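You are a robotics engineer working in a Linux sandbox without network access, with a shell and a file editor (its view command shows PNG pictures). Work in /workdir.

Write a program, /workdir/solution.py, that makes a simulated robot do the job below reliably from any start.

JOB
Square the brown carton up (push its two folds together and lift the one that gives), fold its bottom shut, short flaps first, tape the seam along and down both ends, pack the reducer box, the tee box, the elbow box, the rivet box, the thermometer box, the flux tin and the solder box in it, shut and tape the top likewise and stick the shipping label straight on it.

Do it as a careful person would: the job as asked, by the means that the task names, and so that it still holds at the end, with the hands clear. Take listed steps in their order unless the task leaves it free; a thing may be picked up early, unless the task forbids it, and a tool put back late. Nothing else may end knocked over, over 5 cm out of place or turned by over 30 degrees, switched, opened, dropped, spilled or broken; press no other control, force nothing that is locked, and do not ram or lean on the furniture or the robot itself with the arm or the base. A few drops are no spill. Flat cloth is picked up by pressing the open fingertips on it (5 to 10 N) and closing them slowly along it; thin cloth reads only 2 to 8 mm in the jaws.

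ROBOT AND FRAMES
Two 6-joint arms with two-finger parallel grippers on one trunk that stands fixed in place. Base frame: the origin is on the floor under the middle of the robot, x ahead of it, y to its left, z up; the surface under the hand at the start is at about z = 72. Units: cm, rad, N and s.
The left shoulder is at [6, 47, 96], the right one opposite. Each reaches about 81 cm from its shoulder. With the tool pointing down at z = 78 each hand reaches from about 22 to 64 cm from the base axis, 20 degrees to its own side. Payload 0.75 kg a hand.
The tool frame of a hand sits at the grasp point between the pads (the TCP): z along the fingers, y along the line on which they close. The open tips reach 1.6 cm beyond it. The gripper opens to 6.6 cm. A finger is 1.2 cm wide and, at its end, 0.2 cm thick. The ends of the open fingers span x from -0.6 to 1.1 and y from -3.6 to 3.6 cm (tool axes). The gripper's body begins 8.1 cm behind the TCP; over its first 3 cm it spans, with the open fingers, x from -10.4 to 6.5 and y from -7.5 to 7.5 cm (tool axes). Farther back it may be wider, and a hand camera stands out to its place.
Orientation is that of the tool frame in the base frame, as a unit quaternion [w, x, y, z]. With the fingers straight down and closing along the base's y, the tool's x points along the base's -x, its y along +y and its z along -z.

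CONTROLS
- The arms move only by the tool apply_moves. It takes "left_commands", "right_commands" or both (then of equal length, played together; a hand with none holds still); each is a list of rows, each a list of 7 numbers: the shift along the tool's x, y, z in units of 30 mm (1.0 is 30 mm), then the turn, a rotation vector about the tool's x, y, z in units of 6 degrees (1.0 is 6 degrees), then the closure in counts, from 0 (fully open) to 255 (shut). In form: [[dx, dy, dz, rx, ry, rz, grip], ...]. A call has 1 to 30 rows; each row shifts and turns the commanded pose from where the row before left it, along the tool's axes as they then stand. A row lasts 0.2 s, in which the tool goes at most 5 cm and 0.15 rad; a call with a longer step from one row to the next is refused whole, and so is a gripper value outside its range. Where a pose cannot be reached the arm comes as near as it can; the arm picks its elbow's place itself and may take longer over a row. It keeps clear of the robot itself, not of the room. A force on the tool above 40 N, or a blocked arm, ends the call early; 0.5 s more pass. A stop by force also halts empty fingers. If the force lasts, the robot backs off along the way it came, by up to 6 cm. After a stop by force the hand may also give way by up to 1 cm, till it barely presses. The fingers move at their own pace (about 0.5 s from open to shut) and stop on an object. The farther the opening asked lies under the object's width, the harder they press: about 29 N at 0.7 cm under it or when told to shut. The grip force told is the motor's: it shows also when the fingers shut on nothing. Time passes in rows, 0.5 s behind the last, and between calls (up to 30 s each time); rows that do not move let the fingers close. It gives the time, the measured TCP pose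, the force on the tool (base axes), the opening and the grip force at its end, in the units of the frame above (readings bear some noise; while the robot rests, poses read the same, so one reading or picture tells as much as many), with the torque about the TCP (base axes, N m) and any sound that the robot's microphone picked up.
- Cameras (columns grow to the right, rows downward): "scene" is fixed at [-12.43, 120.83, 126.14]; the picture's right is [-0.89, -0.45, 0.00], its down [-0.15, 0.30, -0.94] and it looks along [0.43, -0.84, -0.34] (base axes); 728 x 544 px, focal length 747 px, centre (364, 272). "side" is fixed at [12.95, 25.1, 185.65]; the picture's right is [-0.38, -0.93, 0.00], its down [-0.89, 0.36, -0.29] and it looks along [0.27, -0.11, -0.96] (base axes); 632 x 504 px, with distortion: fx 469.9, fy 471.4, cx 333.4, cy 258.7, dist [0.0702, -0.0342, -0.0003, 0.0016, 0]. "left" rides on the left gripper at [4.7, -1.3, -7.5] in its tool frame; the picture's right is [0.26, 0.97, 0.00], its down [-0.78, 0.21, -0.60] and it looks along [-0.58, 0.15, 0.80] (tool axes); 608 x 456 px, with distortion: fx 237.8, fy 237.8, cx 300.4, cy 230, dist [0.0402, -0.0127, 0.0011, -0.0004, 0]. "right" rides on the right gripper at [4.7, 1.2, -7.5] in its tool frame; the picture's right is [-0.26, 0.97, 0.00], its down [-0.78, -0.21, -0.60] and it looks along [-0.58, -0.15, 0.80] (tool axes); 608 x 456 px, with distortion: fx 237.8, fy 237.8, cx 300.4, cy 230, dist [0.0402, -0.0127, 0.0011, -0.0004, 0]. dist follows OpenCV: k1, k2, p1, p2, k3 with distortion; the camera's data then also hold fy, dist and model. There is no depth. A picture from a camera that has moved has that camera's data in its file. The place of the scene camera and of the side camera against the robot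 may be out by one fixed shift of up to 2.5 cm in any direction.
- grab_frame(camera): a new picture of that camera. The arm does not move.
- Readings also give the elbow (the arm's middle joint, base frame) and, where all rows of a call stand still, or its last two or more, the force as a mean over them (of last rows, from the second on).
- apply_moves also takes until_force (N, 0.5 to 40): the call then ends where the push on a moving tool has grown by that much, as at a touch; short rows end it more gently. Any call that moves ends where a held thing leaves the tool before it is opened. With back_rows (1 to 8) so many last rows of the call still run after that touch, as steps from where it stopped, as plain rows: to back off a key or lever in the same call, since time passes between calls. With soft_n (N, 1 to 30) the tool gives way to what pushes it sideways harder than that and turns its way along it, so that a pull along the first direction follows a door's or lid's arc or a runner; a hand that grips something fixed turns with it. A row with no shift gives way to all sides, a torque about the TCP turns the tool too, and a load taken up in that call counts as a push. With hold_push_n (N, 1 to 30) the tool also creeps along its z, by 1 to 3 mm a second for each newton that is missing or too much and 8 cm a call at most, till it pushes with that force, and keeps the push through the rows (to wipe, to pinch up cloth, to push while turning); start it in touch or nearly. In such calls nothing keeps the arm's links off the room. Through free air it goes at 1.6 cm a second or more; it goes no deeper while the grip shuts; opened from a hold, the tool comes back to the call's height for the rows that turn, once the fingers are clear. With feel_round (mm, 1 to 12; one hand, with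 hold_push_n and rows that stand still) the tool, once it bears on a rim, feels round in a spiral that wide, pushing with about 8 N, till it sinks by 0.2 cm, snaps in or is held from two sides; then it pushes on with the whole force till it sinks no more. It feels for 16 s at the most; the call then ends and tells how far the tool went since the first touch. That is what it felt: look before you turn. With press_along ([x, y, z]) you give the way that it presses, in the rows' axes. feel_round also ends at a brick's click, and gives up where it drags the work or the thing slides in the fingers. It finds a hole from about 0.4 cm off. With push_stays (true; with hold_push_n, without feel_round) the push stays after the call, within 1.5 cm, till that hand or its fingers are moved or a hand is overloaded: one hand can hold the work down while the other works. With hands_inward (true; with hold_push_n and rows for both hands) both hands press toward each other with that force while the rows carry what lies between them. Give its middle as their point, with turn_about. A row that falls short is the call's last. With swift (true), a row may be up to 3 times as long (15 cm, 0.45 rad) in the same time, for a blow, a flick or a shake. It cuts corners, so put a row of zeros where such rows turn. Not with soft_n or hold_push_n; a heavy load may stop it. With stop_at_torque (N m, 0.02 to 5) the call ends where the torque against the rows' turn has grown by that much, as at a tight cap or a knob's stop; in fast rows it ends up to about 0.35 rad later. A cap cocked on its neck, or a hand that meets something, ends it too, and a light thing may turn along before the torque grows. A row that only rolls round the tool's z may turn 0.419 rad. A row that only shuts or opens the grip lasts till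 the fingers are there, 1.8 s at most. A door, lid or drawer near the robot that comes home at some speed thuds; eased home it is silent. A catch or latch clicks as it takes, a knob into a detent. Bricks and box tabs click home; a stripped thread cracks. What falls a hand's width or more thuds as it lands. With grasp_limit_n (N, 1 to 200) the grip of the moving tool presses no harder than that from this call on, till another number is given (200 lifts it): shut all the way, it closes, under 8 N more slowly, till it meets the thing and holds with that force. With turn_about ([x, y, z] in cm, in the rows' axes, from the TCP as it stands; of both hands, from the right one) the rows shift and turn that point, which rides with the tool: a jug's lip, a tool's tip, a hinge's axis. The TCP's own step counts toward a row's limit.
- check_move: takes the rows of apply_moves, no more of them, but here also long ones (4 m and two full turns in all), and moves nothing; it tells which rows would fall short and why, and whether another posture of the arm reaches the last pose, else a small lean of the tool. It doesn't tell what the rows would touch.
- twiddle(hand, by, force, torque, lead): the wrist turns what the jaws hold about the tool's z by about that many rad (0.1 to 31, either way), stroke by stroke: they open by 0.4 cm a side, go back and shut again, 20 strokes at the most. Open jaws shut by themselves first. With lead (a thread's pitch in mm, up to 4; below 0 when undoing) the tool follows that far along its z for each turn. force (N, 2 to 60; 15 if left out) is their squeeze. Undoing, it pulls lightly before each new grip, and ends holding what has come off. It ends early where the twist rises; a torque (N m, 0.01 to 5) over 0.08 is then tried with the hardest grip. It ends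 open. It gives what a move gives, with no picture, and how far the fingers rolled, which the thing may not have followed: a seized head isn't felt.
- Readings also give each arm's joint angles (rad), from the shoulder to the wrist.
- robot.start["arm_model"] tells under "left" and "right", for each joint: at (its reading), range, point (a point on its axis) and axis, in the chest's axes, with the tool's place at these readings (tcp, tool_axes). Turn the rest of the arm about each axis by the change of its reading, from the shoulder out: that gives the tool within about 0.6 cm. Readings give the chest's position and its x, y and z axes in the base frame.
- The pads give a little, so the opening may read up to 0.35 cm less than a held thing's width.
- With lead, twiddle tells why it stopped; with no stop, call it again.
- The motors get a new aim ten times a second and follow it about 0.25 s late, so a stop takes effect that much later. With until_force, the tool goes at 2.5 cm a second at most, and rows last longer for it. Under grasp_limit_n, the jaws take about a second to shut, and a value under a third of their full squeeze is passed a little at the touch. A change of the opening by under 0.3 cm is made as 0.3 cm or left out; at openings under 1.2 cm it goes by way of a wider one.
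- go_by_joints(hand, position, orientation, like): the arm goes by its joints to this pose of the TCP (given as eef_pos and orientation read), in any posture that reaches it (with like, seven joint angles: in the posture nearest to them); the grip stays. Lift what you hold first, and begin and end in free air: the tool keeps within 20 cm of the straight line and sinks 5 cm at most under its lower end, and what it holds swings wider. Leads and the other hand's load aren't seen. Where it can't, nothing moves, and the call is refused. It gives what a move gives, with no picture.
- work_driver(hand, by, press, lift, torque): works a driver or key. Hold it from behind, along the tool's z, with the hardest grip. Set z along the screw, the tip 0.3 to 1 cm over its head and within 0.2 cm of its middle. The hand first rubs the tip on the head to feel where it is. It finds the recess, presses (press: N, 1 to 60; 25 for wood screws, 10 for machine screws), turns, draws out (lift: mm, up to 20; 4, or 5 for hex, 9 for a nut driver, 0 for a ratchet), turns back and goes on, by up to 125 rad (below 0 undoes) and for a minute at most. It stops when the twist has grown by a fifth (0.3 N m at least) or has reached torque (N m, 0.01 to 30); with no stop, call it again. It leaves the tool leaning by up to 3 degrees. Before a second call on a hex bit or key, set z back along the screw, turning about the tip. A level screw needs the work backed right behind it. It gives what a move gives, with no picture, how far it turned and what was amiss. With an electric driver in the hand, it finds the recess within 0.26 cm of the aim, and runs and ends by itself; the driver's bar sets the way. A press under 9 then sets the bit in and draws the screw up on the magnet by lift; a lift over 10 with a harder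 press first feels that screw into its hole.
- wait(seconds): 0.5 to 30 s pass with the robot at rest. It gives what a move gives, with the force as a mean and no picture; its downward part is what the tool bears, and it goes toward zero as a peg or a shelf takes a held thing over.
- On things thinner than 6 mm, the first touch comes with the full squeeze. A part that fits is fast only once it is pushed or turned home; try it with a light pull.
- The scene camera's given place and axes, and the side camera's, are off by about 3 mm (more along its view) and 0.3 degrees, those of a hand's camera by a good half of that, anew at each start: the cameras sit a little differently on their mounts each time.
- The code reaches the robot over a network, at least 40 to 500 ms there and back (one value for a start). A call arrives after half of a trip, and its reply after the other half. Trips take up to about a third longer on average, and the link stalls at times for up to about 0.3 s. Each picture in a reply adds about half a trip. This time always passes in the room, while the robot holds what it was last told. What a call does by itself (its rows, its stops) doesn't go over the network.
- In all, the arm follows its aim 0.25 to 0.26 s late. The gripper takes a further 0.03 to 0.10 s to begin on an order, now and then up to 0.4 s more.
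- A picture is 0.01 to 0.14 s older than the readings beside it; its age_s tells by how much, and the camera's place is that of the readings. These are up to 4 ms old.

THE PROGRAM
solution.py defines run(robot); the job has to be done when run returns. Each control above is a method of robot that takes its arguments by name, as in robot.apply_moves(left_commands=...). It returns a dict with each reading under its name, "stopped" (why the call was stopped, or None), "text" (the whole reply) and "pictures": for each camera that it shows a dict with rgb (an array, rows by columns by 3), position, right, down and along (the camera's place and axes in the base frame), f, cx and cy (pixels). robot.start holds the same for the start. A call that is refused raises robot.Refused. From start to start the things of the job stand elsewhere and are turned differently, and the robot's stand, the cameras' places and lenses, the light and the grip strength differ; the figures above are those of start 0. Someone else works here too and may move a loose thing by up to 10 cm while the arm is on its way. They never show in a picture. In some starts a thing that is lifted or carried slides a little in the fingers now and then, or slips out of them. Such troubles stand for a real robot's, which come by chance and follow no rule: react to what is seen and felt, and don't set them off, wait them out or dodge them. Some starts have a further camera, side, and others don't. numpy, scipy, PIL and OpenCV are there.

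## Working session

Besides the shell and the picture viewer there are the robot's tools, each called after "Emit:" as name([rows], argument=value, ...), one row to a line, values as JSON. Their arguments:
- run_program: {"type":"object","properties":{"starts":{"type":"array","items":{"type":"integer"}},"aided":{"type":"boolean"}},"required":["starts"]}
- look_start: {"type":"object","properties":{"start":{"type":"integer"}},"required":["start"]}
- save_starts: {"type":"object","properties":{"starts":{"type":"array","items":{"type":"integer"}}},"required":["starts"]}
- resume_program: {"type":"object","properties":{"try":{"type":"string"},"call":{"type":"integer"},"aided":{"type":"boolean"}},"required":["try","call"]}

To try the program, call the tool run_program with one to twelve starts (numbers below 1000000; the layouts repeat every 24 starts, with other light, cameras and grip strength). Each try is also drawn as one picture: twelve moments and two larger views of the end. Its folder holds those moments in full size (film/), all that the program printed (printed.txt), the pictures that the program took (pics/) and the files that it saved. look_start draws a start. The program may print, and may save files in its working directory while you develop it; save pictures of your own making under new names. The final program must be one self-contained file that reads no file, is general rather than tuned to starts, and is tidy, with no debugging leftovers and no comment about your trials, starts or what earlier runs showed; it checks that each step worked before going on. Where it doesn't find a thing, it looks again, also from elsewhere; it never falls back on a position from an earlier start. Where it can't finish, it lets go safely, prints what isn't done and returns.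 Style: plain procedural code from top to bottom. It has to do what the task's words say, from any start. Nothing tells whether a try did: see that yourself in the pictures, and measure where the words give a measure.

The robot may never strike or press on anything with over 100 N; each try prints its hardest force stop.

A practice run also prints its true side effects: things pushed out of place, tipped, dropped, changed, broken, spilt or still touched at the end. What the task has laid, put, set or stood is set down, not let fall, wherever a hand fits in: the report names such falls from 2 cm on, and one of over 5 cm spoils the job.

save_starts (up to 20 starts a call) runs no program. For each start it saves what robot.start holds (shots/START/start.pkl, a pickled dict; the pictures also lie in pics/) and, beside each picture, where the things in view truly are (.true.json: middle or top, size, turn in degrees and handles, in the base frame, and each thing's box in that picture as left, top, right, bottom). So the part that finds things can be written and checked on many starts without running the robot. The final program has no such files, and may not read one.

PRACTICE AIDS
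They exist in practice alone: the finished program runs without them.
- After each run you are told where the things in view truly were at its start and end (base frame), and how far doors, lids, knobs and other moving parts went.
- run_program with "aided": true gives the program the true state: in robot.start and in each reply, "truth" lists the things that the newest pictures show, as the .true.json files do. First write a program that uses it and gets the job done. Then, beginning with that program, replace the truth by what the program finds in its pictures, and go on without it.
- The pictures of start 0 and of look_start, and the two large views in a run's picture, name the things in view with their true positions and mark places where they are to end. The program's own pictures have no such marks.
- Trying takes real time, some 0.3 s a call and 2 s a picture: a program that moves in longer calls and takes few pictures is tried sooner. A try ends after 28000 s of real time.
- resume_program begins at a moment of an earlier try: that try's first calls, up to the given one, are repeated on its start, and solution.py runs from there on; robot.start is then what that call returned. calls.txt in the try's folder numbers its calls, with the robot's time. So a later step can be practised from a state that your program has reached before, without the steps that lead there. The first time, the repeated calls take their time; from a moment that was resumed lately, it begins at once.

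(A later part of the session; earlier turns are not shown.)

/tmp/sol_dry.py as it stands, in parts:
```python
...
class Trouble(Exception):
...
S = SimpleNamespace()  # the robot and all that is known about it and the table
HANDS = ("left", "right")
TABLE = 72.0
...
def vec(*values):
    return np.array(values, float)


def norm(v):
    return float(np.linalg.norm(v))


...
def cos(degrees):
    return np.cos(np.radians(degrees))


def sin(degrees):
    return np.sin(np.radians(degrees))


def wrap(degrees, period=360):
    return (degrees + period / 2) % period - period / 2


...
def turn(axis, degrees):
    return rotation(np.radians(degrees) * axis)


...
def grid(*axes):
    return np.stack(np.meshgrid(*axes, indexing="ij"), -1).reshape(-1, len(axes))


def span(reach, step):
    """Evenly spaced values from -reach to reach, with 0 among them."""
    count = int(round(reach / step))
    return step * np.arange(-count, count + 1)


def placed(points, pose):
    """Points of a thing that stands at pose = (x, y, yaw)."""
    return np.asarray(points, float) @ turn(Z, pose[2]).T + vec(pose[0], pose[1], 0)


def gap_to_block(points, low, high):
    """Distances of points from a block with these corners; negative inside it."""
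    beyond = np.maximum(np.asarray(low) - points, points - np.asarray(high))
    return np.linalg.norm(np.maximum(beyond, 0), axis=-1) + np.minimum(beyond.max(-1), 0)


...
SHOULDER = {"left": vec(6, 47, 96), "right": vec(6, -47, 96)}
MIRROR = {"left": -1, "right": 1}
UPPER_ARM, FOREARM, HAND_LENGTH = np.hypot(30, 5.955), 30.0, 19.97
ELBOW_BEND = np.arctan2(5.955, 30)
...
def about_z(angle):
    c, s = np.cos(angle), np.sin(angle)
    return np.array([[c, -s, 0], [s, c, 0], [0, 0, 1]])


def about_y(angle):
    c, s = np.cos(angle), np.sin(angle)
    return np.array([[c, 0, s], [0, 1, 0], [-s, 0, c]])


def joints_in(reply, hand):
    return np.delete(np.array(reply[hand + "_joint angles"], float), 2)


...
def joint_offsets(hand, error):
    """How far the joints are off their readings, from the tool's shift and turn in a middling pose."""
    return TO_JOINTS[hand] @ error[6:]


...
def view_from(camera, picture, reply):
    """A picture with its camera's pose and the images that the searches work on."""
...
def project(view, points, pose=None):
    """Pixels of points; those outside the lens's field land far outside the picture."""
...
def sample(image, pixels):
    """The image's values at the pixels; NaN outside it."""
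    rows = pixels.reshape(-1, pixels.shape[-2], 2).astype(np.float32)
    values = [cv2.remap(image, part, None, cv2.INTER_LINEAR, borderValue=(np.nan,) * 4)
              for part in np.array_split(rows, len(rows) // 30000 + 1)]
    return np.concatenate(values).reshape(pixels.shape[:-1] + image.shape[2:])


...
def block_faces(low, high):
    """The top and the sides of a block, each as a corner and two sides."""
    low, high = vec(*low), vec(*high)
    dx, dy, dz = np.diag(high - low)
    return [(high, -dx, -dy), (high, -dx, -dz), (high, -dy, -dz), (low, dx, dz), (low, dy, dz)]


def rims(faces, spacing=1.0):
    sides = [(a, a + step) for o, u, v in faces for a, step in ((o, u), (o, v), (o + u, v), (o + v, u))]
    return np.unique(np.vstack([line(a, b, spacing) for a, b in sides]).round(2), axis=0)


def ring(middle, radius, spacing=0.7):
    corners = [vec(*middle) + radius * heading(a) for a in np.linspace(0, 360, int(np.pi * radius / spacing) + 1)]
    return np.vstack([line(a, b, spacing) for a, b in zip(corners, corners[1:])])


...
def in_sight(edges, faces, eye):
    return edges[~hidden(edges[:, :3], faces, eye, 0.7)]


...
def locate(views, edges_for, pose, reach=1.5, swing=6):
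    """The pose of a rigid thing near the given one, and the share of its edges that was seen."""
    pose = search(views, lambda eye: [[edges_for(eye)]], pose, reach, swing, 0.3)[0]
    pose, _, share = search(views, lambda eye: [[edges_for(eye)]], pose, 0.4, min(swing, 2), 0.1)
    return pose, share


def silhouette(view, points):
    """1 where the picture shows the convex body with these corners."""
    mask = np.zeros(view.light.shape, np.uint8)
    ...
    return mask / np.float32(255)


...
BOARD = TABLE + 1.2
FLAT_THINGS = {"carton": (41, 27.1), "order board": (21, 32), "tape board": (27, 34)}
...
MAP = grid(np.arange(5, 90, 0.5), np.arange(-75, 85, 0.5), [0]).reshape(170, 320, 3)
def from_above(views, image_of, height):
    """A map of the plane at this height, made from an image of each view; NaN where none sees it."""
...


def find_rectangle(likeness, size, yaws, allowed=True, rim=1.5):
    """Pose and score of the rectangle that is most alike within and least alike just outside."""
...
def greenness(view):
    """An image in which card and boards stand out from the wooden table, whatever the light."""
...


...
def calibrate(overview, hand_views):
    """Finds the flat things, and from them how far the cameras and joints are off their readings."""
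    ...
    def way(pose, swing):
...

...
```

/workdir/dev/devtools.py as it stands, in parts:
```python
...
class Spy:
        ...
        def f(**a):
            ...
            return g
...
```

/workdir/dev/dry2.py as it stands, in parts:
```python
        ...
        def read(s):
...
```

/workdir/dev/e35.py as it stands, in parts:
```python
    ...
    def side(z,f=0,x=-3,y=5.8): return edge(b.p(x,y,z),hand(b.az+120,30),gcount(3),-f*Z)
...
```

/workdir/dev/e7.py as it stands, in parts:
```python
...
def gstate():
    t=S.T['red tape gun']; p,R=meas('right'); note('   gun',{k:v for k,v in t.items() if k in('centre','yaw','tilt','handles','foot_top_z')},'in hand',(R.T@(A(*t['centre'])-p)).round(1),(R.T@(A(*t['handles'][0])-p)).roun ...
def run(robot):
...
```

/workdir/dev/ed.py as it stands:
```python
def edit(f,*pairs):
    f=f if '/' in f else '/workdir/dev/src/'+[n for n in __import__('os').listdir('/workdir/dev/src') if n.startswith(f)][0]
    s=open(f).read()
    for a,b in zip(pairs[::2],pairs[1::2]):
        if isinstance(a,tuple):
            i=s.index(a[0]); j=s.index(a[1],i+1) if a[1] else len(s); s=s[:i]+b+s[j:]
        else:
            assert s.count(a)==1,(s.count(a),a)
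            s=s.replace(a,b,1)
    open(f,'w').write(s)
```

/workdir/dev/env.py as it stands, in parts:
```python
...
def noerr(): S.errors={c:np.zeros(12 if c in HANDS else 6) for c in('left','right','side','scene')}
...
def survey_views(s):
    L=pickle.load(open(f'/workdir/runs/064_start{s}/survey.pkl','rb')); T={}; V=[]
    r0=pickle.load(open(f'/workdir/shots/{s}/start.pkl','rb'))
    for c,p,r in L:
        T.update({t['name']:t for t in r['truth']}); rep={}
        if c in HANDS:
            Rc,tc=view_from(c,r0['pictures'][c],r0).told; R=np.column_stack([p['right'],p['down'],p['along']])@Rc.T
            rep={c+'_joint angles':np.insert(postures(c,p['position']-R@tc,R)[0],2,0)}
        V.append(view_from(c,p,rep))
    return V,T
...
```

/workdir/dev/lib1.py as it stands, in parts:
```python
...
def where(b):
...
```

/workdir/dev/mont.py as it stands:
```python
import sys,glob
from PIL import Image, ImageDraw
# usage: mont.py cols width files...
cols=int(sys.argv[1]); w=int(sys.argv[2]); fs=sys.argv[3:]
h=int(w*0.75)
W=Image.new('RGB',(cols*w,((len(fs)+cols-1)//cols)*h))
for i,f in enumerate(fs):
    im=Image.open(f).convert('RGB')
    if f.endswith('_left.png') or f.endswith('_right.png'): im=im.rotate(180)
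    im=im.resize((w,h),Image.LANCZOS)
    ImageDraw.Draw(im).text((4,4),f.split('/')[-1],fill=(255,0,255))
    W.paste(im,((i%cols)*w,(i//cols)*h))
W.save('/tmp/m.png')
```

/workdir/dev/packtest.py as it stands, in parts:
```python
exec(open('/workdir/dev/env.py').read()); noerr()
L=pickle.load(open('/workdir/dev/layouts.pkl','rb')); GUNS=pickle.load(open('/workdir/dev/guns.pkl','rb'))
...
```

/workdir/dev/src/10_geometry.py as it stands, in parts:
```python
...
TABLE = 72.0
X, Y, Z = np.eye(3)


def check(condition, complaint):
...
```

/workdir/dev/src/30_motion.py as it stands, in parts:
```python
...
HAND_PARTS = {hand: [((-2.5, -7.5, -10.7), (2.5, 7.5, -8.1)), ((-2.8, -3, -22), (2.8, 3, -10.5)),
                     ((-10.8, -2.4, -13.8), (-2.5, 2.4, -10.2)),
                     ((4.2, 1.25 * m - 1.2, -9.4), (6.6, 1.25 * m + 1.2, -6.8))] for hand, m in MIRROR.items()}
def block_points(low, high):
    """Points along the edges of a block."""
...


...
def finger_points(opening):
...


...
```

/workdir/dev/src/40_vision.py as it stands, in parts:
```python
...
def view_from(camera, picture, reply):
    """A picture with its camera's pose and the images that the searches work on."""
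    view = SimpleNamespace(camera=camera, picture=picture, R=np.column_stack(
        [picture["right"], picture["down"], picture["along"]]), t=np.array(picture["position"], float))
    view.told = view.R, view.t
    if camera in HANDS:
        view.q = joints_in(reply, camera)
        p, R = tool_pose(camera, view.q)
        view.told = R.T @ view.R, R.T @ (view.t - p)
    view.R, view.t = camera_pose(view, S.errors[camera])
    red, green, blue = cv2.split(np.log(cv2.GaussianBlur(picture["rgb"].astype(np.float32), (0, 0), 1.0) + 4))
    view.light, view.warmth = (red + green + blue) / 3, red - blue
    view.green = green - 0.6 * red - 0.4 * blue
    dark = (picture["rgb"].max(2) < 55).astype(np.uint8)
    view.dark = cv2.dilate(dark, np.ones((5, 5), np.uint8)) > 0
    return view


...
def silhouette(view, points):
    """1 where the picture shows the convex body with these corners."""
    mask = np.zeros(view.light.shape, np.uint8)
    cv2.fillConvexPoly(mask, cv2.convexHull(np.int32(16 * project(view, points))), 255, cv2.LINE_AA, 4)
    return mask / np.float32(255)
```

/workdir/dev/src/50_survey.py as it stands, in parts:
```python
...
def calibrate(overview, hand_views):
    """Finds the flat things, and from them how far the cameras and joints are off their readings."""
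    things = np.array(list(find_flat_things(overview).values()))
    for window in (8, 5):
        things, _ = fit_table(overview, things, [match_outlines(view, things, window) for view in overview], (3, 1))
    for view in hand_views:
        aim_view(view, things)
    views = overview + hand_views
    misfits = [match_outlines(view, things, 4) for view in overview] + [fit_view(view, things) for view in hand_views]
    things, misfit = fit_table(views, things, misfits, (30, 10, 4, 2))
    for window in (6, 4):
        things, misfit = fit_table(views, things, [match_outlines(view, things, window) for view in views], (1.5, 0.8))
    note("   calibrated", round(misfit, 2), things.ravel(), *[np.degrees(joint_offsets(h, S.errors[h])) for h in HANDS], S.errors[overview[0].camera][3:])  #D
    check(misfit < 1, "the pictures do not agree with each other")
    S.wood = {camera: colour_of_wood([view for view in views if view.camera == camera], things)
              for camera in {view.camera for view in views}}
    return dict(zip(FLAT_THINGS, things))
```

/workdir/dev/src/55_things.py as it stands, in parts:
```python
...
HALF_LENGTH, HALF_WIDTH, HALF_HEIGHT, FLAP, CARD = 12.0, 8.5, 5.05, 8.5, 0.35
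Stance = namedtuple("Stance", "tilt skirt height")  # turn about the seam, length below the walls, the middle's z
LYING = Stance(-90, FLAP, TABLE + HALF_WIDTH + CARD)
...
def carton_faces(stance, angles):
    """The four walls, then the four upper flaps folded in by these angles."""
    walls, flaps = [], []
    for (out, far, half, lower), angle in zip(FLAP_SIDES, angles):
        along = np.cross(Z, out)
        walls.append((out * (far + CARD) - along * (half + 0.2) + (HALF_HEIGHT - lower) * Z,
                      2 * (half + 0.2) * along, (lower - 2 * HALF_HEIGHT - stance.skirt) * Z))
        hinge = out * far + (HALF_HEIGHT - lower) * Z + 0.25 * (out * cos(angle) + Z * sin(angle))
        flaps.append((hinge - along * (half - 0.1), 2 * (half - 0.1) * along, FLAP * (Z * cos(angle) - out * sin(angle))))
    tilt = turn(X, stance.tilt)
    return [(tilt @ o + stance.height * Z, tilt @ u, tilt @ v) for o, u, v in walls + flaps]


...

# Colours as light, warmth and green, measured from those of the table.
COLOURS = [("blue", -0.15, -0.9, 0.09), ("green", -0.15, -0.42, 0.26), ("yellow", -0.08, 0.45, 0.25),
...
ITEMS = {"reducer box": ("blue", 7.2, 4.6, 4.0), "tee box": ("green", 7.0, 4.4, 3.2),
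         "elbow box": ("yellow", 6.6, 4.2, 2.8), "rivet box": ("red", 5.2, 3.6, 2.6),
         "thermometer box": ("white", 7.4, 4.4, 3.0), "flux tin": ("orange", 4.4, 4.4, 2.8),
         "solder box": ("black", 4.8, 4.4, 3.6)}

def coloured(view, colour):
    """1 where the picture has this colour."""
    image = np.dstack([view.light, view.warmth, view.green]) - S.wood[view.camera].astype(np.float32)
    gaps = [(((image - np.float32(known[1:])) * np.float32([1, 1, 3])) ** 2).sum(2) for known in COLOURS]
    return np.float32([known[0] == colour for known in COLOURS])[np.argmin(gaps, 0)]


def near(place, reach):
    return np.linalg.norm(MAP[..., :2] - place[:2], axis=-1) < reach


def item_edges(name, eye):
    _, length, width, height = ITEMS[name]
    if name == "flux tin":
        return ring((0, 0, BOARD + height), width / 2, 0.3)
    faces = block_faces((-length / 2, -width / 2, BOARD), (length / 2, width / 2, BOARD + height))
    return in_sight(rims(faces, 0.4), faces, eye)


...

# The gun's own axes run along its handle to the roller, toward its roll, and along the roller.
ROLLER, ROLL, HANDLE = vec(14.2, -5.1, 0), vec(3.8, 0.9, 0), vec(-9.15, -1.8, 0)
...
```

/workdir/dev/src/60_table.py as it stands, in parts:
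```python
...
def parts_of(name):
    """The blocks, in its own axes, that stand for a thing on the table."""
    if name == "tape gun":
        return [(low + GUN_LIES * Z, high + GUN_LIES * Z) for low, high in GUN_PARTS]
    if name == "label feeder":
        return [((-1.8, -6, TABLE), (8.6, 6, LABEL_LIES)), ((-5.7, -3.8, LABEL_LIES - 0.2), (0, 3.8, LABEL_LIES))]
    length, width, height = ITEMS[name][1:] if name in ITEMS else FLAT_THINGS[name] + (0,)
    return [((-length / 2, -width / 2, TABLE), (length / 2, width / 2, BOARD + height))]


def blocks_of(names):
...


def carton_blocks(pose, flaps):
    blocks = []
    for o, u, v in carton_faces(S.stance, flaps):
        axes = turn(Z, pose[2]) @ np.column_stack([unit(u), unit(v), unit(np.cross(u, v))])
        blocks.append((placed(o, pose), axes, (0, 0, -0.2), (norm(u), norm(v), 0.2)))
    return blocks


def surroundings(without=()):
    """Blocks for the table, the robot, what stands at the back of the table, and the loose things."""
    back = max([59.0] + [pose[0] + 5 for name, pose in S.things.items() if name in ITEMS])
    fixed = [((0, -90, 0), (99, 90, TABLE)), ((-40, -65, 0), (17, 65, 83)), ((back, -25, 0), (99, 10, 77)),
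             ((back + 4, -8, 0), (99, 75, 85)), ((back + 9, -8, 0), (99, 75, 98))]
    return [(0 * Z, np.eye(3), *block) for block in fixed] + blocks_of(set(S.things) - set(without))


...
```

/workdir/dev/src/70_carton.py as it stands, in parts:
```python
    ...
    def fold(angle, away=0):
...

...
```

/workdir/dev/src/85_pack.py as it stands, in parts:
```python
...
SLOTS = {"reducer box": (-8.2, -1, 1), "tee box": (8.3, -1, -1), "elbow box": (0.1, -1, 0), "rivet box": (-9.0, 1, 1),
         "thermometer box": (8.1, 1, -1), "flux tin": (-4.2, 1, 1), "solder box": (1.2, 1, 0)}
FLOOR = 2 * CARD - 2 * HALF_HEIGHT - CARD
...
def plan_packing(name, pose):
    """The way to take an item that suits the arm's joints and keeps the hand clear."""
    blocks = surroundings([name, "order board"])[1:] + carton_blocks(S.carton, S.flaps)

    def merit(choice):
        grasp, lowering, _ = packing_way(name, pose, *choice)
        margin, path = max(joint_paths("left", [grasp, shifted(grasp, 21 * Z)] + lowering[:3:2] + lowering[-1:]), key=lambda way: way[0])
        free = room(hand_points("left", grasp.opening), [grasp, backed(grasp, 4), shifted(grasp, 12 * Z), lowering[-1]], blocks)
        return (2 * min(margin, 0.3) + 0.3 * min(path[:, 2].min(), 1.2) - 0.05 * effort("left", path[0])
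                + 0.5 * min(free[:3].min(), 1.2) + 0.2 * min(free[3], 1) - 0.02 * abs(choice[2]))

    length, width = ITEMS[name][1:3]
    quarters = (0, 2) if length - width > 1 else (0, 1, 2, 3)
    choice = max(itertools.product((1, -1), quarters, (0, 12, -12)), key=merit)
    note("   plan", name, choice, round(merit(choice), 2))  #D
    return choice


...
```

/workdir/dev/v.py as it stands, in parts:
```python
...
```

```bash
cd /workdir/dev; sed -n '/^def colour_of_wood/,/^def calibrate/p' src/50*.py; sed -n '/^def tool_pose/,/^def postures/p' src/20*.py; cat > /tmp/a.py <<'E'
exec(open('/workdir/dev/env.py').read())
noerr(); R={}
for s in sorted(map(int,__import__('os').listdir('/workdir/shots'))):
    r=pickle.load(open(f'/workdir/shots/{s}/start.pkl','rb'))
    for cam in ('side','left'):
        v=view_from(cam,r['pictures'][cam],r)
        T={t['name']:t for t in json.load(open(glob.glob(f'/workdir/shots/{s}/pics/*{cam}.true.json')[0]))['things']}
        if 'order board' not in T: continue
        im=np.dstack([v.light,v.warmth,v.green]); b=T['order board']; bp=vec(*b['centre'][:2],b['yaw'])
        its=[k for k in ITEMS if k in T and 'box' in T[k]]
        if len(its)<3: continue
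        off=np.median([(vec(*T[k]['box'][:2])+T[k]['box'][2:])/2-project(v,vec(*T[k]['centre'])[None])[0] for k in its],0)*(cam=='side')
        def col(P): return sample(im,(project(v,P)+off)[None])[0]
        L,W=b['size'][:2]
        wood=np.nanmedian(col(placed(block_points((-L/2-3,-W/2-3,72),(L/2+3,W/2+3,72.01)),bp)),0)
        bc=col(placed(block_points((-L/2+1,-W/2+1,73.2),(L/2-1,W/2-1,73.21)),bp)); board=np.nanmedian(bc,0)
        R.setdefault((cam,'board-wood'),[]).append(board-wood)
        for k in its:
            t=T[k]; c=col(placed(grid(span(t['size'][0]/2-0.8,0.3),span(t['size'][1]/2-0.8,0.3),[t['foot_top_z'][1]]),vec(*t['centre'][:2],t['yaw'])))
            if np.isnan(c).any(): continue
            c=c[np.argsort(c[:,0])]; c=np.median(c[len(c)//2:] if k[0:2] in('th','el') else c[:len(c)//2],0)
            if c[0]-board[0]<-0.2 and k!='solder box' and abs(c[1]-board[1])<0.15 and abs(c[2]-board[2])<0.12: continue
            R.setdefault((cam,k),[]).append(np.r_[c-board,c-wood])
for k,v in sorted(R.items()): v=np.array(v); print(k,len(v),*np.nanpercentile(v,[5,50,95],axis=0))
E
python3 /tmp/a.py 2>&1 | grep -v Warn
```

```text
def colour_of_wood(views, things):
    """The colour in which these views show the bare table round the carton."""
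    gaps = [gap_to_block(((MAP - vec(x, y, 0)) @ turn(Z, yaw))[..., :2], -vec(*size) / 2, vec(*size) / 2)
            for (x, y, yaw), size in zip(things, FLAT_THINGS.values())]
    bare = MAP[(np.min(gaps, 0) > 2) & (gaps[0] < 8) & (MAP[..., 0] > 28)] + TABLE * Z
    colours = np.vstack([sample(np.dstack([view.light, view.warmth, greenness(view)]), project(view, bare))
                         for view in views])
    return np.median(colours[np.isfinite(colours).all(1)], 0)


def calibrate(overview, hand_views):
def tool_pose(hand, q):
    m = MIRROR[hand]
    waist = about_z(m * q[0])
    forearm = waist @ about_y(q[1] + q[2])
    R = forearm @ about_z(m * q[3]) @ about_y(q[4]) @ about_z(m * q[5])
    elbow = SHOULDER[hand] + UPPER_ARM * (waist @ about_y(q[1] + ELBOW_BEND))[:, 2]
    return elbow + FOREARM * forearm[:, 2] + HAND_LENGTH * R[:, 2], R


def wrist_of(hand, p, R):
    """The middle of the wrist, from the shoulder."""
    return p - HAND_LENGTH * R[:, 2] - SHOULDER[hand]


def postures(hand, p, R):
('left', 'board-wood') 34 [-0.27 -0.4   0.02] [-0.17 -0.36  0.06] [-0.06 -0.15  0.08]
('left', 'elbow box') 31 [ 0.09  0.41  0.09 -0.    0.1   0.14] [0.26 0.67 0.16 0.07 0.36 0.23] [0.38 0.85 0.23 0.15 0.49 0.28]
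('left', 'flux tin') 31 [-0.34 -0.15 -0.11 -0.54 -0.39 -0.04] [-0.01  0.65 -0.05 -0.21  0.32  0.02] [ 0.16  1.15  0.04 -0.    0.76  0.07]
('left', 'reducer box') 30 [-0.36 -0.68 -0.01 -0.5  -1.    0.02] [ 0.13 -0.53  0.05 -0.07 -0.89  0.11] [ 0.24 -0.24  0.09  0.03 -0.41  0.13]
('left', 'rivet box') 28 [-0.92 -0.03 -0.38 -1.22 -0.29 -0.32] [-0.07  0.55 -0.27 -0.25  0.23 -0.23] [ 0.12  0.82 -0.01 -0.1   0.45  0.05]
('left', 'solder box') 28 [-0.98 -0.21 -0.06 -1.13 -0.4   0.  ] [-0.33 -0.02 -0.05 -0.51 -0.36  0.02] [-0.16  0.05  0.01 -0.34 -0.32  0.03]
('left', 'tee box') 25 [-0.95 -0.18 -0.06 -1.17 -0.43 -0.  ] [-0.09 -0.03  0.27 -0.21 -0.37  0.33] [ 0.09  0.18  0.33 -0.07 -0.15  0.37]
('left', 'thermometer box') 30 [ 0.46 -0.22 -0.06  0.32 -0.43  0.  ] [ 0.59 -0.02 -0.04  0.42 -0.38  0.02] [ 0.72  0.06  0.01  0.51 -0.3   0.04]
('side', 'board-wood') 34 [-0.37 -0.43  0.04] [-0.3  -0.4   0.07] [-0.25 -0.33  0.09]
('side', 'elbow box') 32 [ 0.11  0.46  0.07 -0.19  0.12  0.12] [ 0.29  0.73  0.15 -0.    0.34  0.21] [0.36 0.88 0.17 0.06 0.47 0.26]
('side', 'flux tin') 31 [ 0.04  0.43 -0.1  -0.24  0.08 -0.02] [ 0.14  0.98 -0.07 -0.16  0.63  0.01] [ 0.27  1.17 -0.04  0.02  0.75  0.04]
('side', 'reducer box') 30 [ 0.22 -0.49  0.01 -0.05 -0.91  0.08] [ 0.3  -0.44  0.03 -0.   -0.84  0.1 ] [ 0.37 -0.41  0.04  0.07 -0.76  0.12]
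('side', 'rivet box') 29 [-0.36  0.13 -0.31 -0.67 -0.27 -0.22] [ 0.25  0.56 -0.27 -0.03  0.17 -0.2 ] [ 0.37  0.65 -0.09  0.03  0.22 -0.02]
('side', 'solder box') 32 [-0.2   0.   -0.06 -0.53 -0.4  -0.  ] [-0.11  0.03 -0.06 -0.4  -0.37  0.02] [-0.01  0.04 -0.05 -0.32 -0.32  0.03]
('side', 'tee box') 27 [ 0.09 -0.02  0.21 -0.19 -0.43  0.28] [ 0.16 -0.    0.26 -0.13 -0.4   0.33] [ 0.27  0.01  0.27 -0.07 -0.34  0.36]
('side', 'thermometer box') 33 [ 0.31 -0.04 -0.06  0.04 -0.42  0.  ] [ 0.67  0.02 -0.05  0.4  -0.38  0.02] [ 0.77  0.08 -0.04  0.45 -0.33  0.04]
```

```bash
cd /workdir/dev; sed -n '/^def about_z/,/^def tool_pose/p' src/20*.py; sed -n '/^def fit_table/,/^def colour_of/p' src/50*.py | head -40; cat build.py; cat drystubs.py | head -60
```

```text
def about_z(angle):
    c, s = np.cos(angle), np.sin(angle)
    return np.array([[c, -s, 0], [s, c, 0], [0, 0, 1]])


def about_y(angle):
    c, s = np.cos(angle), np.sin(angle)
    return np.array([[c, 0, s], [0, 1, 0], [-s, 0, c]])


def joints_in(reply, hand):
    return np.delete(np.array(reply[hand + "_joint angles"], float), 2)


def tool_pose(hand, q):
def fit_table(views, things, misfits, scales):
    """Fits the errors of cameras and joints, and the poses of the flat things, to all views at once.

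    Each picture gets a little play in the joints, and each camera an allowance for the blur of its edges.
    """
    cameras = sorted({view.camera for view in views})
    sigmas = [HAND_ERROR if camera in HANDS else CAMERA_ERROR for camera in cameras]
    sigmas += [np.tile([3, 3, 5], 3), np.full(len(cameras), 1.0), np.full(6 * len(views), 0.003)]
    cuts = np.cumsum([len(sigma) for sigma in sigmas])[:-1]
    middle = np.r_[np.zeros(cuts[-3]), things.ravel(), np.zeros(len(cameras) + 6 * len(views))]
    x = np.concatenate([S.errors[camera] for camera in cameras] + [middle[cuts[-3]:]])

    def unpack(x):
        *errors, others, blur, play = np.split(x, cuts)
        errors = dict(zip(cameras, errors))
        poses = [camera_pose(view, errors[view.camera], slack) for view, slack in zip(views, play.reshape(-1, 6))]
        return errors, others.reshape(3, 3), dict(zip(cameras, blur)), poses

    def residuals(x):
        _, others, blur, poses = unpack(x)
        return np.concatenate([misfit(pose, others) + blur[view.camera]
                               for view, misfit, pose in zip(views, misfits, poses)])

    for scale in scales:
        x = least_squares(residuals, x, middle, np.concatenate(sigmas), scale, 1)
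    errors, things, _, poses = unpack(x)
    S.errors.update(errors)
    for view, pose in zip(views, poses):
        view.R, view.t = pose
    return things, float(np.median(np.abs(residuals(x))))


def colour_of_wood(views, things):
# build.py [stop_at | final]
import glob,sys,re
src=''.join(open(f).read()+'\n' for f in sorted(glob.glob('/workdir/dev/src/*.py')))
src=re.sub(r'\n{4,}','\n\n\n',src).rstrip()+'\n'
arg=sys.argv[1] if len(sys.argv)>1 else '99'
if arg=='final': out=''.join(l for l in src.splitlines(True) if not l.rstrip().endswith('#D'))
else: out=src+open('/workdir/dev/devtools.py').read()+f'STOP_AT={arg}\n'
open('/workdir/solution.py','w').write(out); compile(out,'solution.py','exec'); print(len(out.splitlines()),'lines')
def _see_item(name,views,place,reach): return S.things[name].copy()
def _check(c,m):
    if not c and 'way' in m: g.note('   TROUBLE',m)
G.update(look=lambda c:S.robot.grab_frame(camera=c),find_gun=lambda v,p,r:p.copy(),find_label=lambda v,p,r,h:p.copy(),see_item=_see_item,see_grip=lambda:None,see_roller_on_seam=lambda:None,across_seam=lambda v,i,p,r:np.zeros((len(p),131)),check=_check)
class _V: warmth=None
S.view=_V; G['look']=lambda c:(S.robot.grab_frame(camera=c),_V)[1]
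_ob=G['opening_of']; G['opening_of']=lambda h:max(_ob(h),4.0) if g.callers().startswith('pack') else _ob(h)
```

```bash
cd /workdir/dev; cp -r src src_070; python3 - <<'E'
exec(open('ed.py').read())
edit('20',
'''def tool_pose(hand, q):
    m = MIRROR[hand]
    waist = about_z(m * q[0])
    forearm = waist @ about_y(q[1] + q[2])
    R = forearm @ about_z(m * q[3]) @ about_y(q[4]) @ about_z(m * q[5])
    elbow = SHOULDER[hand] + UPPER_ARM * (waist @ about_y(q[1] + ELBOW_BEND))[:, 2]
    return elbow + FOREARM * forearm[:, 2] + HAND_LENGTH * R[:, 2], R
''','''def elbow_of(hand, q):
    return SHOULDER[hand] + UPPER_ARM * (about_z(MIRROR[hand] * q[0]) @ about_y(q[1] + ELBOW_BEND))[:, 2]


def tool_pose(hand, q):
    m = MIRROR[hand]
    forearm = about_z(m * q[0]) @ about_y(q[1] + q[2])
    R = forearm @ about_z(m * q[3]) @ about_y(q[4]) @ about_z(m * q[5])
    return elbow_of(hand, q) + FOREARM * forearm[:, 2] + HAND_LENGTH * R[:, 2], R
''')
edit('40',
'''    view.told = view.R, view.t
''','''    view.told, view.reply = (view.R, view.t), reply
''',
'''    return mask / np.float32(255)
''','''    return mask / np.float32(255)


def robot_in(view):
    """Where a fixed camera's picture shows the robot's own arms."""
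    bodies = []
    for hand in HANDS if view.camera not in HANDS else ():
        q = joints_in(view.reply, hand) + joint_offsets(hand, S.errors[hand])
        p, R = tool_pose(hand, q)
        parts = [finger_points(view.reply[hand + "_opening"])] + [block_points(low - vec(1, 1, 1), high + vec(1, 1, 1))
                                                                 for low, high in HAND_PARTS[hand]]
        joints = SHOULDER[hand], elbow_of(hand, q), p - HAND_LENGTH * R[:, 2]
        bodies += [p + part @ R.T for part in parts]
        bodies += [np.vstack([a + 3.5 * CORNERS, b + 3.5 * CORNERS]) for a, b in zip(joints, joints[1:])]
    return sum((silhouette(view, body) for body in bodies), np.zeros(view.light.shape)) > 0
''')
edit('10','''X, Y, Z = np.eye(3)
''','''X, Y, Z = np.eye(3)
CORNERS = np.array(list(itertools.product((-1.0, 1.0), repeat=3)))
''')
edit('50',
('def colour_of_wood','def calibrate'),'''def table_colours(views, things):
    """The colours in which these views show the bare table round the carton, and the rims of the boards."""
    gaps = [gap_to_block(((MAP - vec(x, y, 0)) @ turn(Z, yaw))[..., :2], -vec(*size) / 2, vec(*size) / 2)
            for (x, y, yaw), size in zip(things, FLAT_THINGS.values())]
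    bare = MAP[(np.min(gaps, 0) > 2) & (gaps[0] < 8) & (MAP[..., 0] > 28)] + TABLE * Z
    boards = MAP[np.abs(np.min(gaps[1:], 0) + 1.2) < 0.5] + BOARD * Z
    medians = []
    for points in (bare, boards):
        colours = np.vstack([sample(np.dstack([view.light, view.warmth, greenness(view)]), project(view, points))
                             for view in views])
        medians.append(np.median(colours[np.isfinite(colours).all(1)], 0))
    return medians


''',
'''    S.wood = {camera: colour_of_wood([view for view in views if view.camera == camera], things)
              for camera in {view.camera for view in views}}
''','''    for camera in {view.camera for view in views}:
        S.wood[camera], S.board[camera] = table_colours([view for view in views if view.camera == camera], things)
''')
edit('55',
('Stance = namedtuple','LYING'),'''# A stance: the turn about the seam, the length below the walls, the middle's z and the angle at the left fold.
Stance = namedtuple("Stance", "tilt skirt height fold", defaults=(90,))
''',
'''    tilt = turn(X, stance.tilt)
    return [(tilt @ o + stance.height * Z, tilt @ u, tilt @ v) for o, u, v in walls + flaps]
''','''    shear = np.column_stack([X, Y, sin(stance.fold) * Z - cos(stance.fold) * X])
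    axes, middle = shear @ turn(X, stance.tilt), (TABLE + CARD) * Z + shear[:, 2] * (stance.height - TABLE - CARD)
    return [(axes @ o + middle, axes @ u, axes @ v) for o, u, v in walls + flaps]
''',
('# Colours as light','ITEMS = '),'''# Colours as light, warmth and green, measured from those of the table or of the boards.
FROM_WOOD = [("blue", -0.1, -0.87, 0.1), ("green", -0.15, -0.42, 0.28), ("yellow", -0.03, 0.4, 0.23),
             ("red", -0.05, 0.15, -0.2), ("red", -0.45, 0.55, -0.45), ("white", 0.33, -0.38, 0.02),
             ("orange", -0.15, 0.5, 0.02), ("brown", 0, 0, 0.02), ("brown", -0.45, 0.05, 0.02)]
FROM_BOARD = [("black", -0.05, 0.02, -0.06), ("black", -0.35, 0.02, -0.06), ("black", -0.8, 0, -0.05),
              ("board", 0.05, 0, 0), ("board", -0.25, 0, 0.01)]
''',
('def coloured','def near'),'''def coloured(view, colour):
    """1 where the picture has this colour, and NaN where the robot is in the way."""
    image = np.dstack([view.light, view.warmth, view.green])
    known = [(name, ground[view.camera] + values) for ground, colours in ((S.wood, FROM_WOOD), (S.board, FROM_BOARD))
             for name, *values in colours]
    gaps = [(((image - np.float32(values)) * np.float32([1, 1, 3])) ** 2).sum(2) for _, values in known]
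    alike = np.float32([name == colour for name, _ in known])[np.argmin(gaps, 0)]
    return np.where(robot_in(view), np.float32("nan"), alike)


''',
('def item_edges',"# The gun's own axes"),'''def is_round(name, size):
    return name == "flux tin" and size[0] == size[1]


def item_edges(name, size, level, eye):
    length, width, height = size
    if is_round(name, size):
        return ring((0, 0, level + height), width / 2, 0.3)
    faces = block_faces((-length / 2, -width / 2, level), (length / 2, width / 2, level + height))
    return in_sight(rims(faces, 0.4), faces, eye)


def find_item(name, size, views, place, reach):
    """The pose of an item within reach of a place, and how surely it is there: above 1 there is no doubt."""
    length, width, height = size
    likeness = from_above(views, lambda view: coloured(view, ITEMS[name][0]), BOARD + height - 0.4)
    pose, score = find_rectangle(likeness, (length, width), range(0, 180, 6), near(place, reach), 1.2)
    if score < 0.15:
        return pose, 0
    edges = partial(item_edges, name, size, level_at(pose))
    swing = 0 if is_round(name, size) else 50 if length - width < 1 else 15
    pose, share = max((locate(views, edges, pose + (0, 0, quarter), 2.1, swing) for quarter in (0, 90)[:1 + (0 < length - width < 2)]),
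                      key=lambda fit: fit[1])
    note("   found", name, size, pose, round(score, 2), round(share, 2))  #D
    return pose, 2 * np.sqrt(score * max(share, 0))


''')
edit('60',
'''    length, width, height = ITEMS[name][1:] if name in ITEMS else FLAT_THINGS[name] + (0,)
''','''    length, width, height = S.sizes[name]
''',
'''def carton_blocks''','''def level_at(place):
    """The height of the board or table at a place."""
    return BOARD if gaps(vec(*place[:2], TABLE + 0.5), blocks_of(["order board", "tape board"])) < 0 else TABLE


def carton_blocks''',
'''    back = max([59.0] + [pose[0] + 5 for name, pose in S.things.items() if name in ITEMS])
    fixed = [((0, -90, 0), (99, 90, TABLE)), ((-40, -65, 0), (17, 65, 83)), ((back, -25, 0), (99, 10, 77)),
             ((back + 4, -8, 0), (99, 75, 85)), ((back + 9, -8, 0), (99, 75, 98))]
''','''    fixed = [((0, -90, 0), (99, 90, TABLE)), ((-40, -65, 0), (17, 65, 83)), ((S.back, -25, 0), (99, 10, 77)),
             ((S.back + 4, -8, 0), (99, 75, 85)), ((S.back + 9, -8, 0), (99, 75, 98))]
''')
E
cat > itemtest.py <<'E'
exec(open('/workdir/dev/env.py').read())
import os
note=lambda *a:None
S.sizes={**{k:v[1:] for k,v in ITEMS.items()},**{k:v+(0,) for k,v in FLAT_THINGS.items()}}; S.wood,S.board={},{}
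for s in sorted(map(int,os.listdir('/workdir/shots')))[int(sys.argv[1])::2]:
    noerr(); r=pickle.load(open(f'/workdir/shots/{s}/start.pkl','rb')); v=view_from('side',r['pictures']['side'],r)
    T={t['name']:t for t in json.load(open(glob.glob(f'/workdir/shots/{s}/pics/*side.true.json')[0]))['things']}
    try: S.things=calibrate([v],[])
    except Trouble as e: print(s,e); continue
    M=robot_in(v); out=[]; E={}
    if s<8: cv2.imwrite(f'/tmp/mask{s}.png',(v.picture['rgb']*(1-0.0*M[...,None])+M[...,None]*vec(0,0,90)).clip(0,255)[...,::-1])
    for k in ITEMS:
        if k not in T: continue
        p,c=find_item(k,S.sizes[k],[v],S.things['order board'],19); t=T[k]
        u=project(v,placed(grid(span(2,1),span(2,1),[t['foot_top_z'][1]]),vec(*t['centre'][:2],t['yaw']))); cover=np.nanmean(sample(np.float32(M),u[None]))
        E[k]=(vec(*(p[:2]-t['centre'][:2]),0 if k=='flux tin' else wrap(p[2]-t['yaw'],180)),c,cover)
    good=[e[:2] for e,c,cv in E.values() if c>0.9]; m=np.median(good,0) if good else 0
    print(s,' '.join(f"{k[:3]} {c:.2f}"+('' if norm(e[:2]-m)<0.8 and abs(e[2])<5 else f'!!{norm(e[:2]-m):.1f},{e[2]:.0f}')+(f'(hid{cv:.1f})' if cv>0.1 else '') for k,(e,c,cv) in E.items() if (c<0.9 or norm(e[:2]-m)>0.8 or abs(e[2])>5) and not(cv>0.5 and c<0.6)))
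E
export OMP_NUM_THREADS=1; (python3 itemtest.py 0 > /tmp/i0 2>&1 &  python3 itemtest.py 1 > /tmp/i1 2>&1; wait); cat /tmp/i0 /tmp/i1 | grep -v Warn | sort -n | awk 'NF>1' | cut -c1-170; python3 mont.py 3 420 /tmp/mask[0-5].png
```

```text
[ WARN:0@1.239] global loadsave.cpp:1063 imwrite_ Unsupported depth image for selected encoder is fallbacked to CV_8U.
[ WARN:0@1.242] global loadsave.cpp:1063 imwrite_ Unsupported depth image for selected encoder is fallbacked to CV_8U.
1 riv 0.93!!0.4,-20(hid0.3)
2 sol 0.99!!0.2,90
3 the 0.84(hid0.5)
4 sol 0.69!!2.2,-8(hid0.9)
6 elb 0.62!!0.9,70(hid0.5)
7 sol 0.96!!2.0,-5
9 sol 1.04!!0.3,89
12 tee 0.95!!2.8,-81(hid0.2)
13 red 0.66!!1.6,89(hid0.6) flu 0.00!!2.9,0 sol 0.92!!0.8,-3
16 riv 0.92!!0.6,16(hid0.8) flu 0.87(hid0.5)
17 flu 0.79(hid0.4) sol 0.96!!1.7,-89
18 sol 1.02!!2.0,-2
19 sol 0.94!!3.4,-5
20 sol 0.66!!27.1,-5(hid0.4)
21 tee 0.81!!1.4,72(hid0.8) riv 0.91!!1.3,1(hid0.5)
22 flu 0.71 sol 0.89
24 elb 1.09!!2.0,-0(hid0.4) sol 0.85!!1.6,90
26 sol 1.00!!0.2,88
27 riv 0.77(hid0.6)
28 riv 1.04!!0.3,7(hid0.5)
29 tee 0.82!!1.8,-1(hid0.6) the 0.78!!24.8,-4(hid0.5) flu 1.46!!1.7,0 sol 0.97!!1.7,-3
31 sol 1.06!!1.0,-90(hid0.7)
33 tee 0.91!!1.9,-88 sol 0.99!!0.1,90
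34 the 0.72!!0.3,-6(hid0.5)
35 sol 0.86!!0.1,89
36 red 0.71!!3.4,-74(hid0.6) sol 0.96!!0.0,87(hid0.2)
37 sol 1.03!!0.2,90(hid0.2)
38 sol 0.67!!1.1,2(hid0.6)
39 tee 1.05!!1.8,-90(hid0.1)
1001 red 0.92!!1.5,87 sol 1.06!!2.3,0
3003 flu 0.86(hid0.2) sol 0.61!!1.2,86(hid0.9)
4004 the 0.74!!2.0,-87(hid0.7) sol 0.77!!26.3,-3(hid1.0)
5005 red 0.77!!0.2,-8(hid0.6)
6006 tee 0.92!!1.9,-90
8008 sol 1.05!!1.1,89
9009 red 0.90!!1.9,89 sol 1.01!!2.1,-0
10010 red 0.96!!2.0,-89(hid0.2) sol 1.03!!0.2,-89
111111 sol 0.93!!0.1,-89
222222 red 0.72!!0.1,7(hid0.3)
333333 sol 0.61!!4.6,-2(hid0.9)
444444 sol 0.96!!1.2,88
555555 red 0.84!!1.9,88(hid0.2)
666666 the 0.71!!2.1,-77(hid0.5) sol 0.82!!2.1,-2(hid0.4)
777777 sol 1.04!!2.0,0
888888 sol 0.87!!1.6,87
```

View /tmp/m.png

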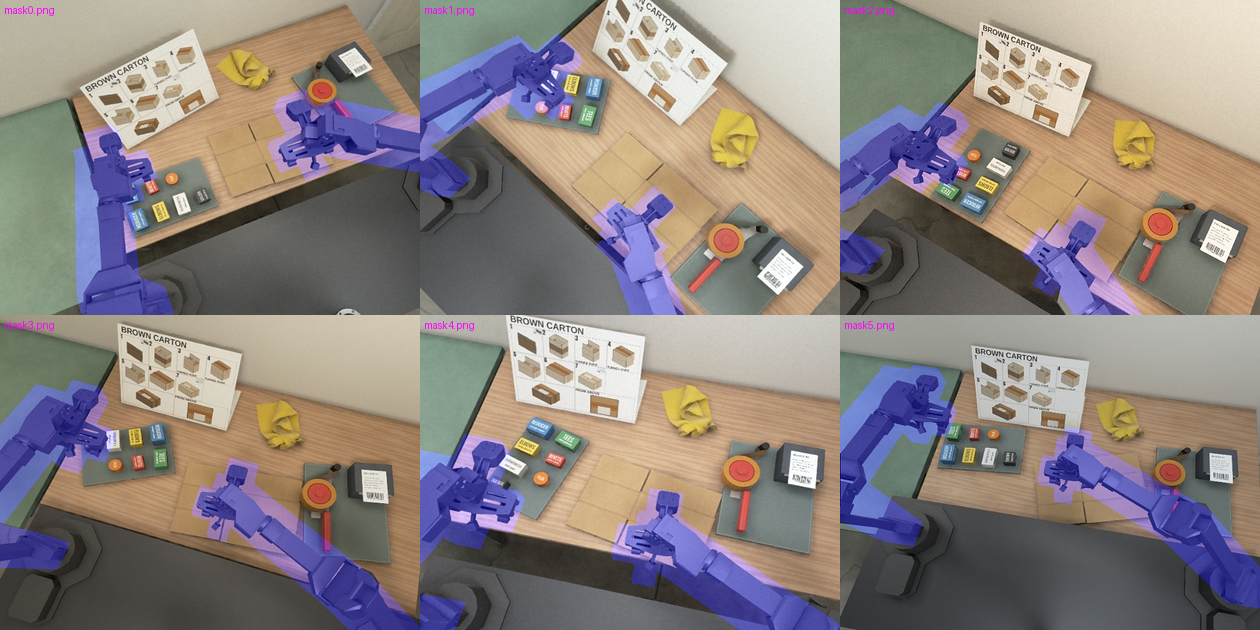

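```bash
cd /workdir/dev; python3 - <<'E'
exec(open('ed.py').read())
edit('55',
('def find_item',"# The gun's own axes"),'''def find_item(name, size, views, place, reach):
    """The pose of an item within reach of a place, and how surely it is there: from 1 on there is no doubt."""
    length, width, height = size
    images = {id(view): coloured(view, ITEMS[name][0]) for view in views}
    top, foot = (from_above(views, lambda view: images[id(view)], BOARD + up) for up in (height - 0.2, 0.3))
    pose, score = find_rectangle(top * (0.4 + 0.6 * np.nan_to_num(foot, nan=1)), (length, width), range(0, 180, 6), near(place, reach), 1.2)
    if score < 0.15:
        return pose, 0
    edges = partial(item_edges, name, size, level_at(pose))
    swing, quarters = (0, [0]) if is_round(name, size) else (45 if length - width < 1 else 15, [0, 90])
    pose, share = max((locate(views, edges, pose + (0, 0, quarter), 0.9, swing) for quarter in quarters), key=lambda fit: fit[1])
    note("   found", name, size, pose, round(score, 2), round(share, 2))  #D
    return pose, 2 * np.sqrt(score * max(share, 0))


''')
E
sed -i '/if s<8/d' itemtest.py; export OMP_NUM_THREADS=1; (python3 itemtest.py 0 > /tmp/i0 2>&1 &  python3 itemtest.py 1 > /tmp/i1 2>&1; wait); cat /tmp/i0 /tmp/i1 | grep -v Warn | sort -n | awk 'NF>1' | cut -c1-170
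```

```text
1 riv 0.84!!0.5,-20(hid0.3)
2 riv 0.99!!1.1,0(hid0.6) sol 0.86!!0.2,-89
3 the 0.68(hid0.5)
5 sol 0.73!!1.4,89
6 sol 0.65!!1.9,2(hid0.9)
7 sol 0.81!!0.3,88
9 sol 0.97!!0.3,89
10 elb 0.79
12 tee 0.93!!1.4,9(hid0.2) sol 0.84
13 red 0.75!!2.4,-1(hid0.6) flu 0.00!!3.1,0 sol 0.71!!0.8,83
14 sol 0.88
16 riv 0.87!!0.5,16(hid0.8) flu 0.74(hid0.5)
17 flu 0.00!!1.3,0(hid0.4) sol 0.86!!1.7,89
18 sol 0.86
19 sol 0.87!!3.4,-5
20 sol 0.65!!27.4,-4(hid0.4)
21 tee 0.76!!1.6,-12(hid0.8) riv 0.71!!1.0,22(hid0.5) sol 0.83
22 riv 0.84 flu 0.00!!2.3,0 sol 0.75!!2.1,-0
23 red 0.82(hid0.2) sol 0.86
24 elb 1.12!!1.6,88(hid0.4) sol 0.69
25 red 0.86(hid0.7)
26 sol 0.89!!1.1,-89
27 riv 0.61!!0.4,-7(hid0.6)
28 riv 0.92!!0.3,-9(hid0.5)
29 tee 0.79!!0.6,7(hid0.6) the 0.76!!23.2,14(hid0.5) sol 0.69
31 sol 0.86!!2.4,86(hid0.7)
33 elb 1.00!!1.1,-1 sol 0.73!!1.7,2
34 the 0.69!!1.0,-6(hid0.5)
35 sol 0.87
36 red 0.63!!3.8,-74(hid0.6) sol 0.82!!1.2,-86(hid0.2)
37 sol 0.88!!0.1,-90(hid0.2)
39 tee 0.77!!1.2,24(hid0.1) riv 0.80!!1.0,5(hid0.4)
1001 sol 0.88
2002 elb 0.95!!0.4,-15 sol 0.81
3003 flu 0.00!!1.9,0(hid0.2)
4004 the 0.80!!1.1,-0(hid0.7) flu 0.80 sol 0.71!!23.8,89(hid1.0)
5005 red 0.69!!2.4,-8(hid0.6)
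8008 sol 0.95!!0.9,6
9009 red 0.83 elb 0.79
10010 red 0.82!!1.1,1(hid0.2) sol 0.95!!0.1,-89
111111 sol 0.86!!0.9,-87
123456 tee 0.81!!1.0,2(hid0.4)
222222 red 0.61!!1.0,7(hid0.3)
444444 sol 0.83
666666 the 0.69!!0.9,13(hid0.5) sol 0.72!!2.1,-2(hid0.4)
888888 sol 0.77
999998 riv 0.89(hid0.4)
```

```bash
cd /workdir/dev; python3 - <<'E'
exec(open('ed.py').read())
edit('55','''    pose, score = find_rectangle(top * (0.4 + 0.6 * np.nan_to_num(foot, nan=1)), (length, width), range(0, 180, 6), near(place, reach), 1.2)
    if score < 0.15:''','''    likeness = top * (0.55 + 0.45 * np.nan_to_num(foot, nan=1))
    pose, score = find_rectangle(likeness, (length, width), range(0, 180, 6), near(place, reach), 1.2)
    if score < 0.1:''')
E
cat >> env.py <<'E'
def load_view(f,state=True):
    """f: .../v/NNN_cam.pkl ; sets S from the file"""
    K=pickle.load(open(f,'rb'))
    if state:
        vars(S).update(K['S']); S.stance=S.stance and Stance(*S.stance)
    cam=f[:-4].split('_')[-1]; K['pic']['rgb']=cv2.imread(f[:-3]+'png')[...,::-1].copy()
    return view_from(cam,K['pic'],K['S']['reply']),K['T'],K['who']
def load_survey(d):
    """state after the survey, with the newer fields; returns its views and the truth"""
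    K=pickle.load(open(glob.glob(d+'/ck/01_*')[0],'rb')); vars(S).update(K['S']); S.stance=None
    fs=[f for f in sorted(glob.glob(d+'/v/*.pkl')) if pickle.load(open(f,'rb'))['who'].startswith('survey')]
    V=[load_view(f,False)[0] for f in fs]; th=[S.things[k] for k in FLAT_THINGS]; S.board={}
    for c in {v.camera for v in V}: S.board[c]=table_colours([v for v in V if v.camera==c],th)[1]
    S.sizes={**{k:v[1:] for k,v in ITEMS.items()},**{k:v+(0,) for k,v in FLAT_THINGS.items()}}
    return V,K['T']
E
cat > /tmp/a.py <<'E'
exec(open('/workdir/dev/env.py').read())
note=lambda *a:None
import warnings; warnings.simplefilter('ignore')
def err(k,p,t): return f"{k[:3]} {norm(p[:2]-t['centre'][:2]):.1f}/{0 if k=='flux tin' else wrap(p[2]-t['yaw'],180):.0f}"
for d in ['066_start22','066_start4','070_start8','070_start16','070_start2','070_start15']:
    d='/workdir/runs/'+d; V,T=load_survey(d); L=[v for v in V if v.camera=='left']; O=[v for v in V if v.camera=='side']; t0=time.time()
    for nm,vs in (('O+L3',O+L[-3:]),('O+L1',O+L[-1:])):
        print(d[-9:],nm,*[f"{err(k,p,T[k])}({c:.2f})" for k in ITEMS for p,c in [find_item(k,S.sizes[k],vs,S.things['order board'],19)]],round(time.time()-t0))
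for k,n in zip(['reducer box','tee box','elbow box','rivet box','thermometer box','flux tin','solder box'],(194,206,218,230,242,254,266)):
    v,T,_=load_view(f'{d}/v/{n}_left.pkl'); p,c=find_item(k,S.sizes[k],[v],S.things[k],12); print(err(k,p,T[k]),round(c,2),end=' | ')
    print('absent:',*[f'{j[:3]} {find_item(j,S.sizes[j],[v],S.things[k],25)[1]:.2f}' for j in ITEMS if j not in S.things])
E
python3 /tmp/a.py; python3 v.py 3 420 070_15 194 242 266 252 276 267:130,160,330
```

```text
6_start22 O+L3 red 0.8/0(1.09) tee 0.8/0(0.94) elb 0.8/-0(1.27) riv 0.9/0(1.19) the 0.7/0(1.31) flu 0.8/0(1.10) sol 0.8/1(0.76) 8
6_start22 O+L1 red 0.8/0(1.13) tee 0.8/0(1.11) elb 0.8/-0(1.33) riv 0.9/0(1.22) the 0.7/0(1.41) flu 0.7/0(0.98) sol 0.7/-1(0.87) 13
66_start4 O+L3 red 0.3/-1(0.72) tee 0.2/-2(0.78) elb 0.3/-0(1.28) riv 0.3/-1(1.15) the 0.4/-1(1.09) flu 0.3/0(1.08) sol 0.4/-0(0.99) 8
66_start4 O+L1 red 0.3/1(1.10) tee 0.2/-1(1.18) elb 0.3/-0(1.29) riv 0.2/0(1.25) the 0.3/-1(1.00) flu 0.2/0(1.08) sol 0.4/-0(1.04) 13
70_start8 O+L3 red 0.5/1(1.08) tee 0.4/1(1.31) elb 0.5/0(1.37) riv 0.3/1(1.40) the 0.4/1(1.38) flu 0.4/0(0.87) sol 0.4/1(0.74) 8
70_start8 O+L1 red 0.4/0(1.28) tee 0.4/1(1.41) elb 0.4/0(1.53) riv 0.3/1(1.48) the 0.4/0(1.53) flu 0.4/0(0.95) sol 0.5/-2(0.90) 13
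0_start16 O+L3 red 0.2/-0(1.01) tee 0.2/0(0.91) elb 0.2/0(1.39) riv 0.2/0(1.24) the 0.2/0(1.31) flu 0.1/0(0.78) sol 0.2/1(0.88) 8
0_start16 O+L1 red 0.2/0(1.21) tee 0.1/1(1.13) elb 0.1/1(1.52) riv 0.1/1(1.11) the 0.2/0(1.42) flu 0.1/0(0.87) sol 0.2/-0(1.05) 12
70_start2 O+L3 red 0.6/0(1.23) tee 0.6/1(1.32) elb 0.6/0(1.40) riv 0.6/0(1.31) the 0.5/0(1.36) flu 0.5/0(1.24) sol 0.6/-89(0.77) 8
70_start2 O+L1 red 0.6/0(1.35) tee 0.6/1(1.47) elb 0.4/0(1.51) riv 0.6/0(1.44) the 0.4/0(1.46) flu 0.4/0(1.38) sol 16.7/-7(0.57) 12
0_start15 O+L3 red 0.6/1(1.12) tee 0.6/0(1.24) elb 0.5/1(1.05) riv 0.6/1(1.35) the 0.6/-0(0.93) flu 0.6/0(1.24) sol 0.6/2(0.70) 8
0_start15 O+L1 red 0.6/1(1.28) tee 0.6/0(1.40) elb 0.5/1(1.13) riv 0.6/1(1.46) the 0.6/1(1.34) flu 0.6/0(1.30) sol 0.6/2(0.93) 13
red 0.3/0 1.36 | absent:
tee 0.1/0 1.56 | absent: red 0.00
elb 0.3/0 1.52 | absent: red 0.00 tee 0.00
riv 0.4/0 1.42 | absent: red 0.00 tee 0.00 elb 0.00
the 0.4/1 1.43 | absent: red 0.00 tee 0.00 elb 0.00 riv 0.00
flu 0.5/0 1.51 | absent: red 0.00 tee 0.00 elb 0.00 riv 0.00 the 0.55
sol 0.6/0 1.17 | absent: red 0.00 tee 0.00 elb 0.00 riv 0.00 the 0.73 flu 0.00
```

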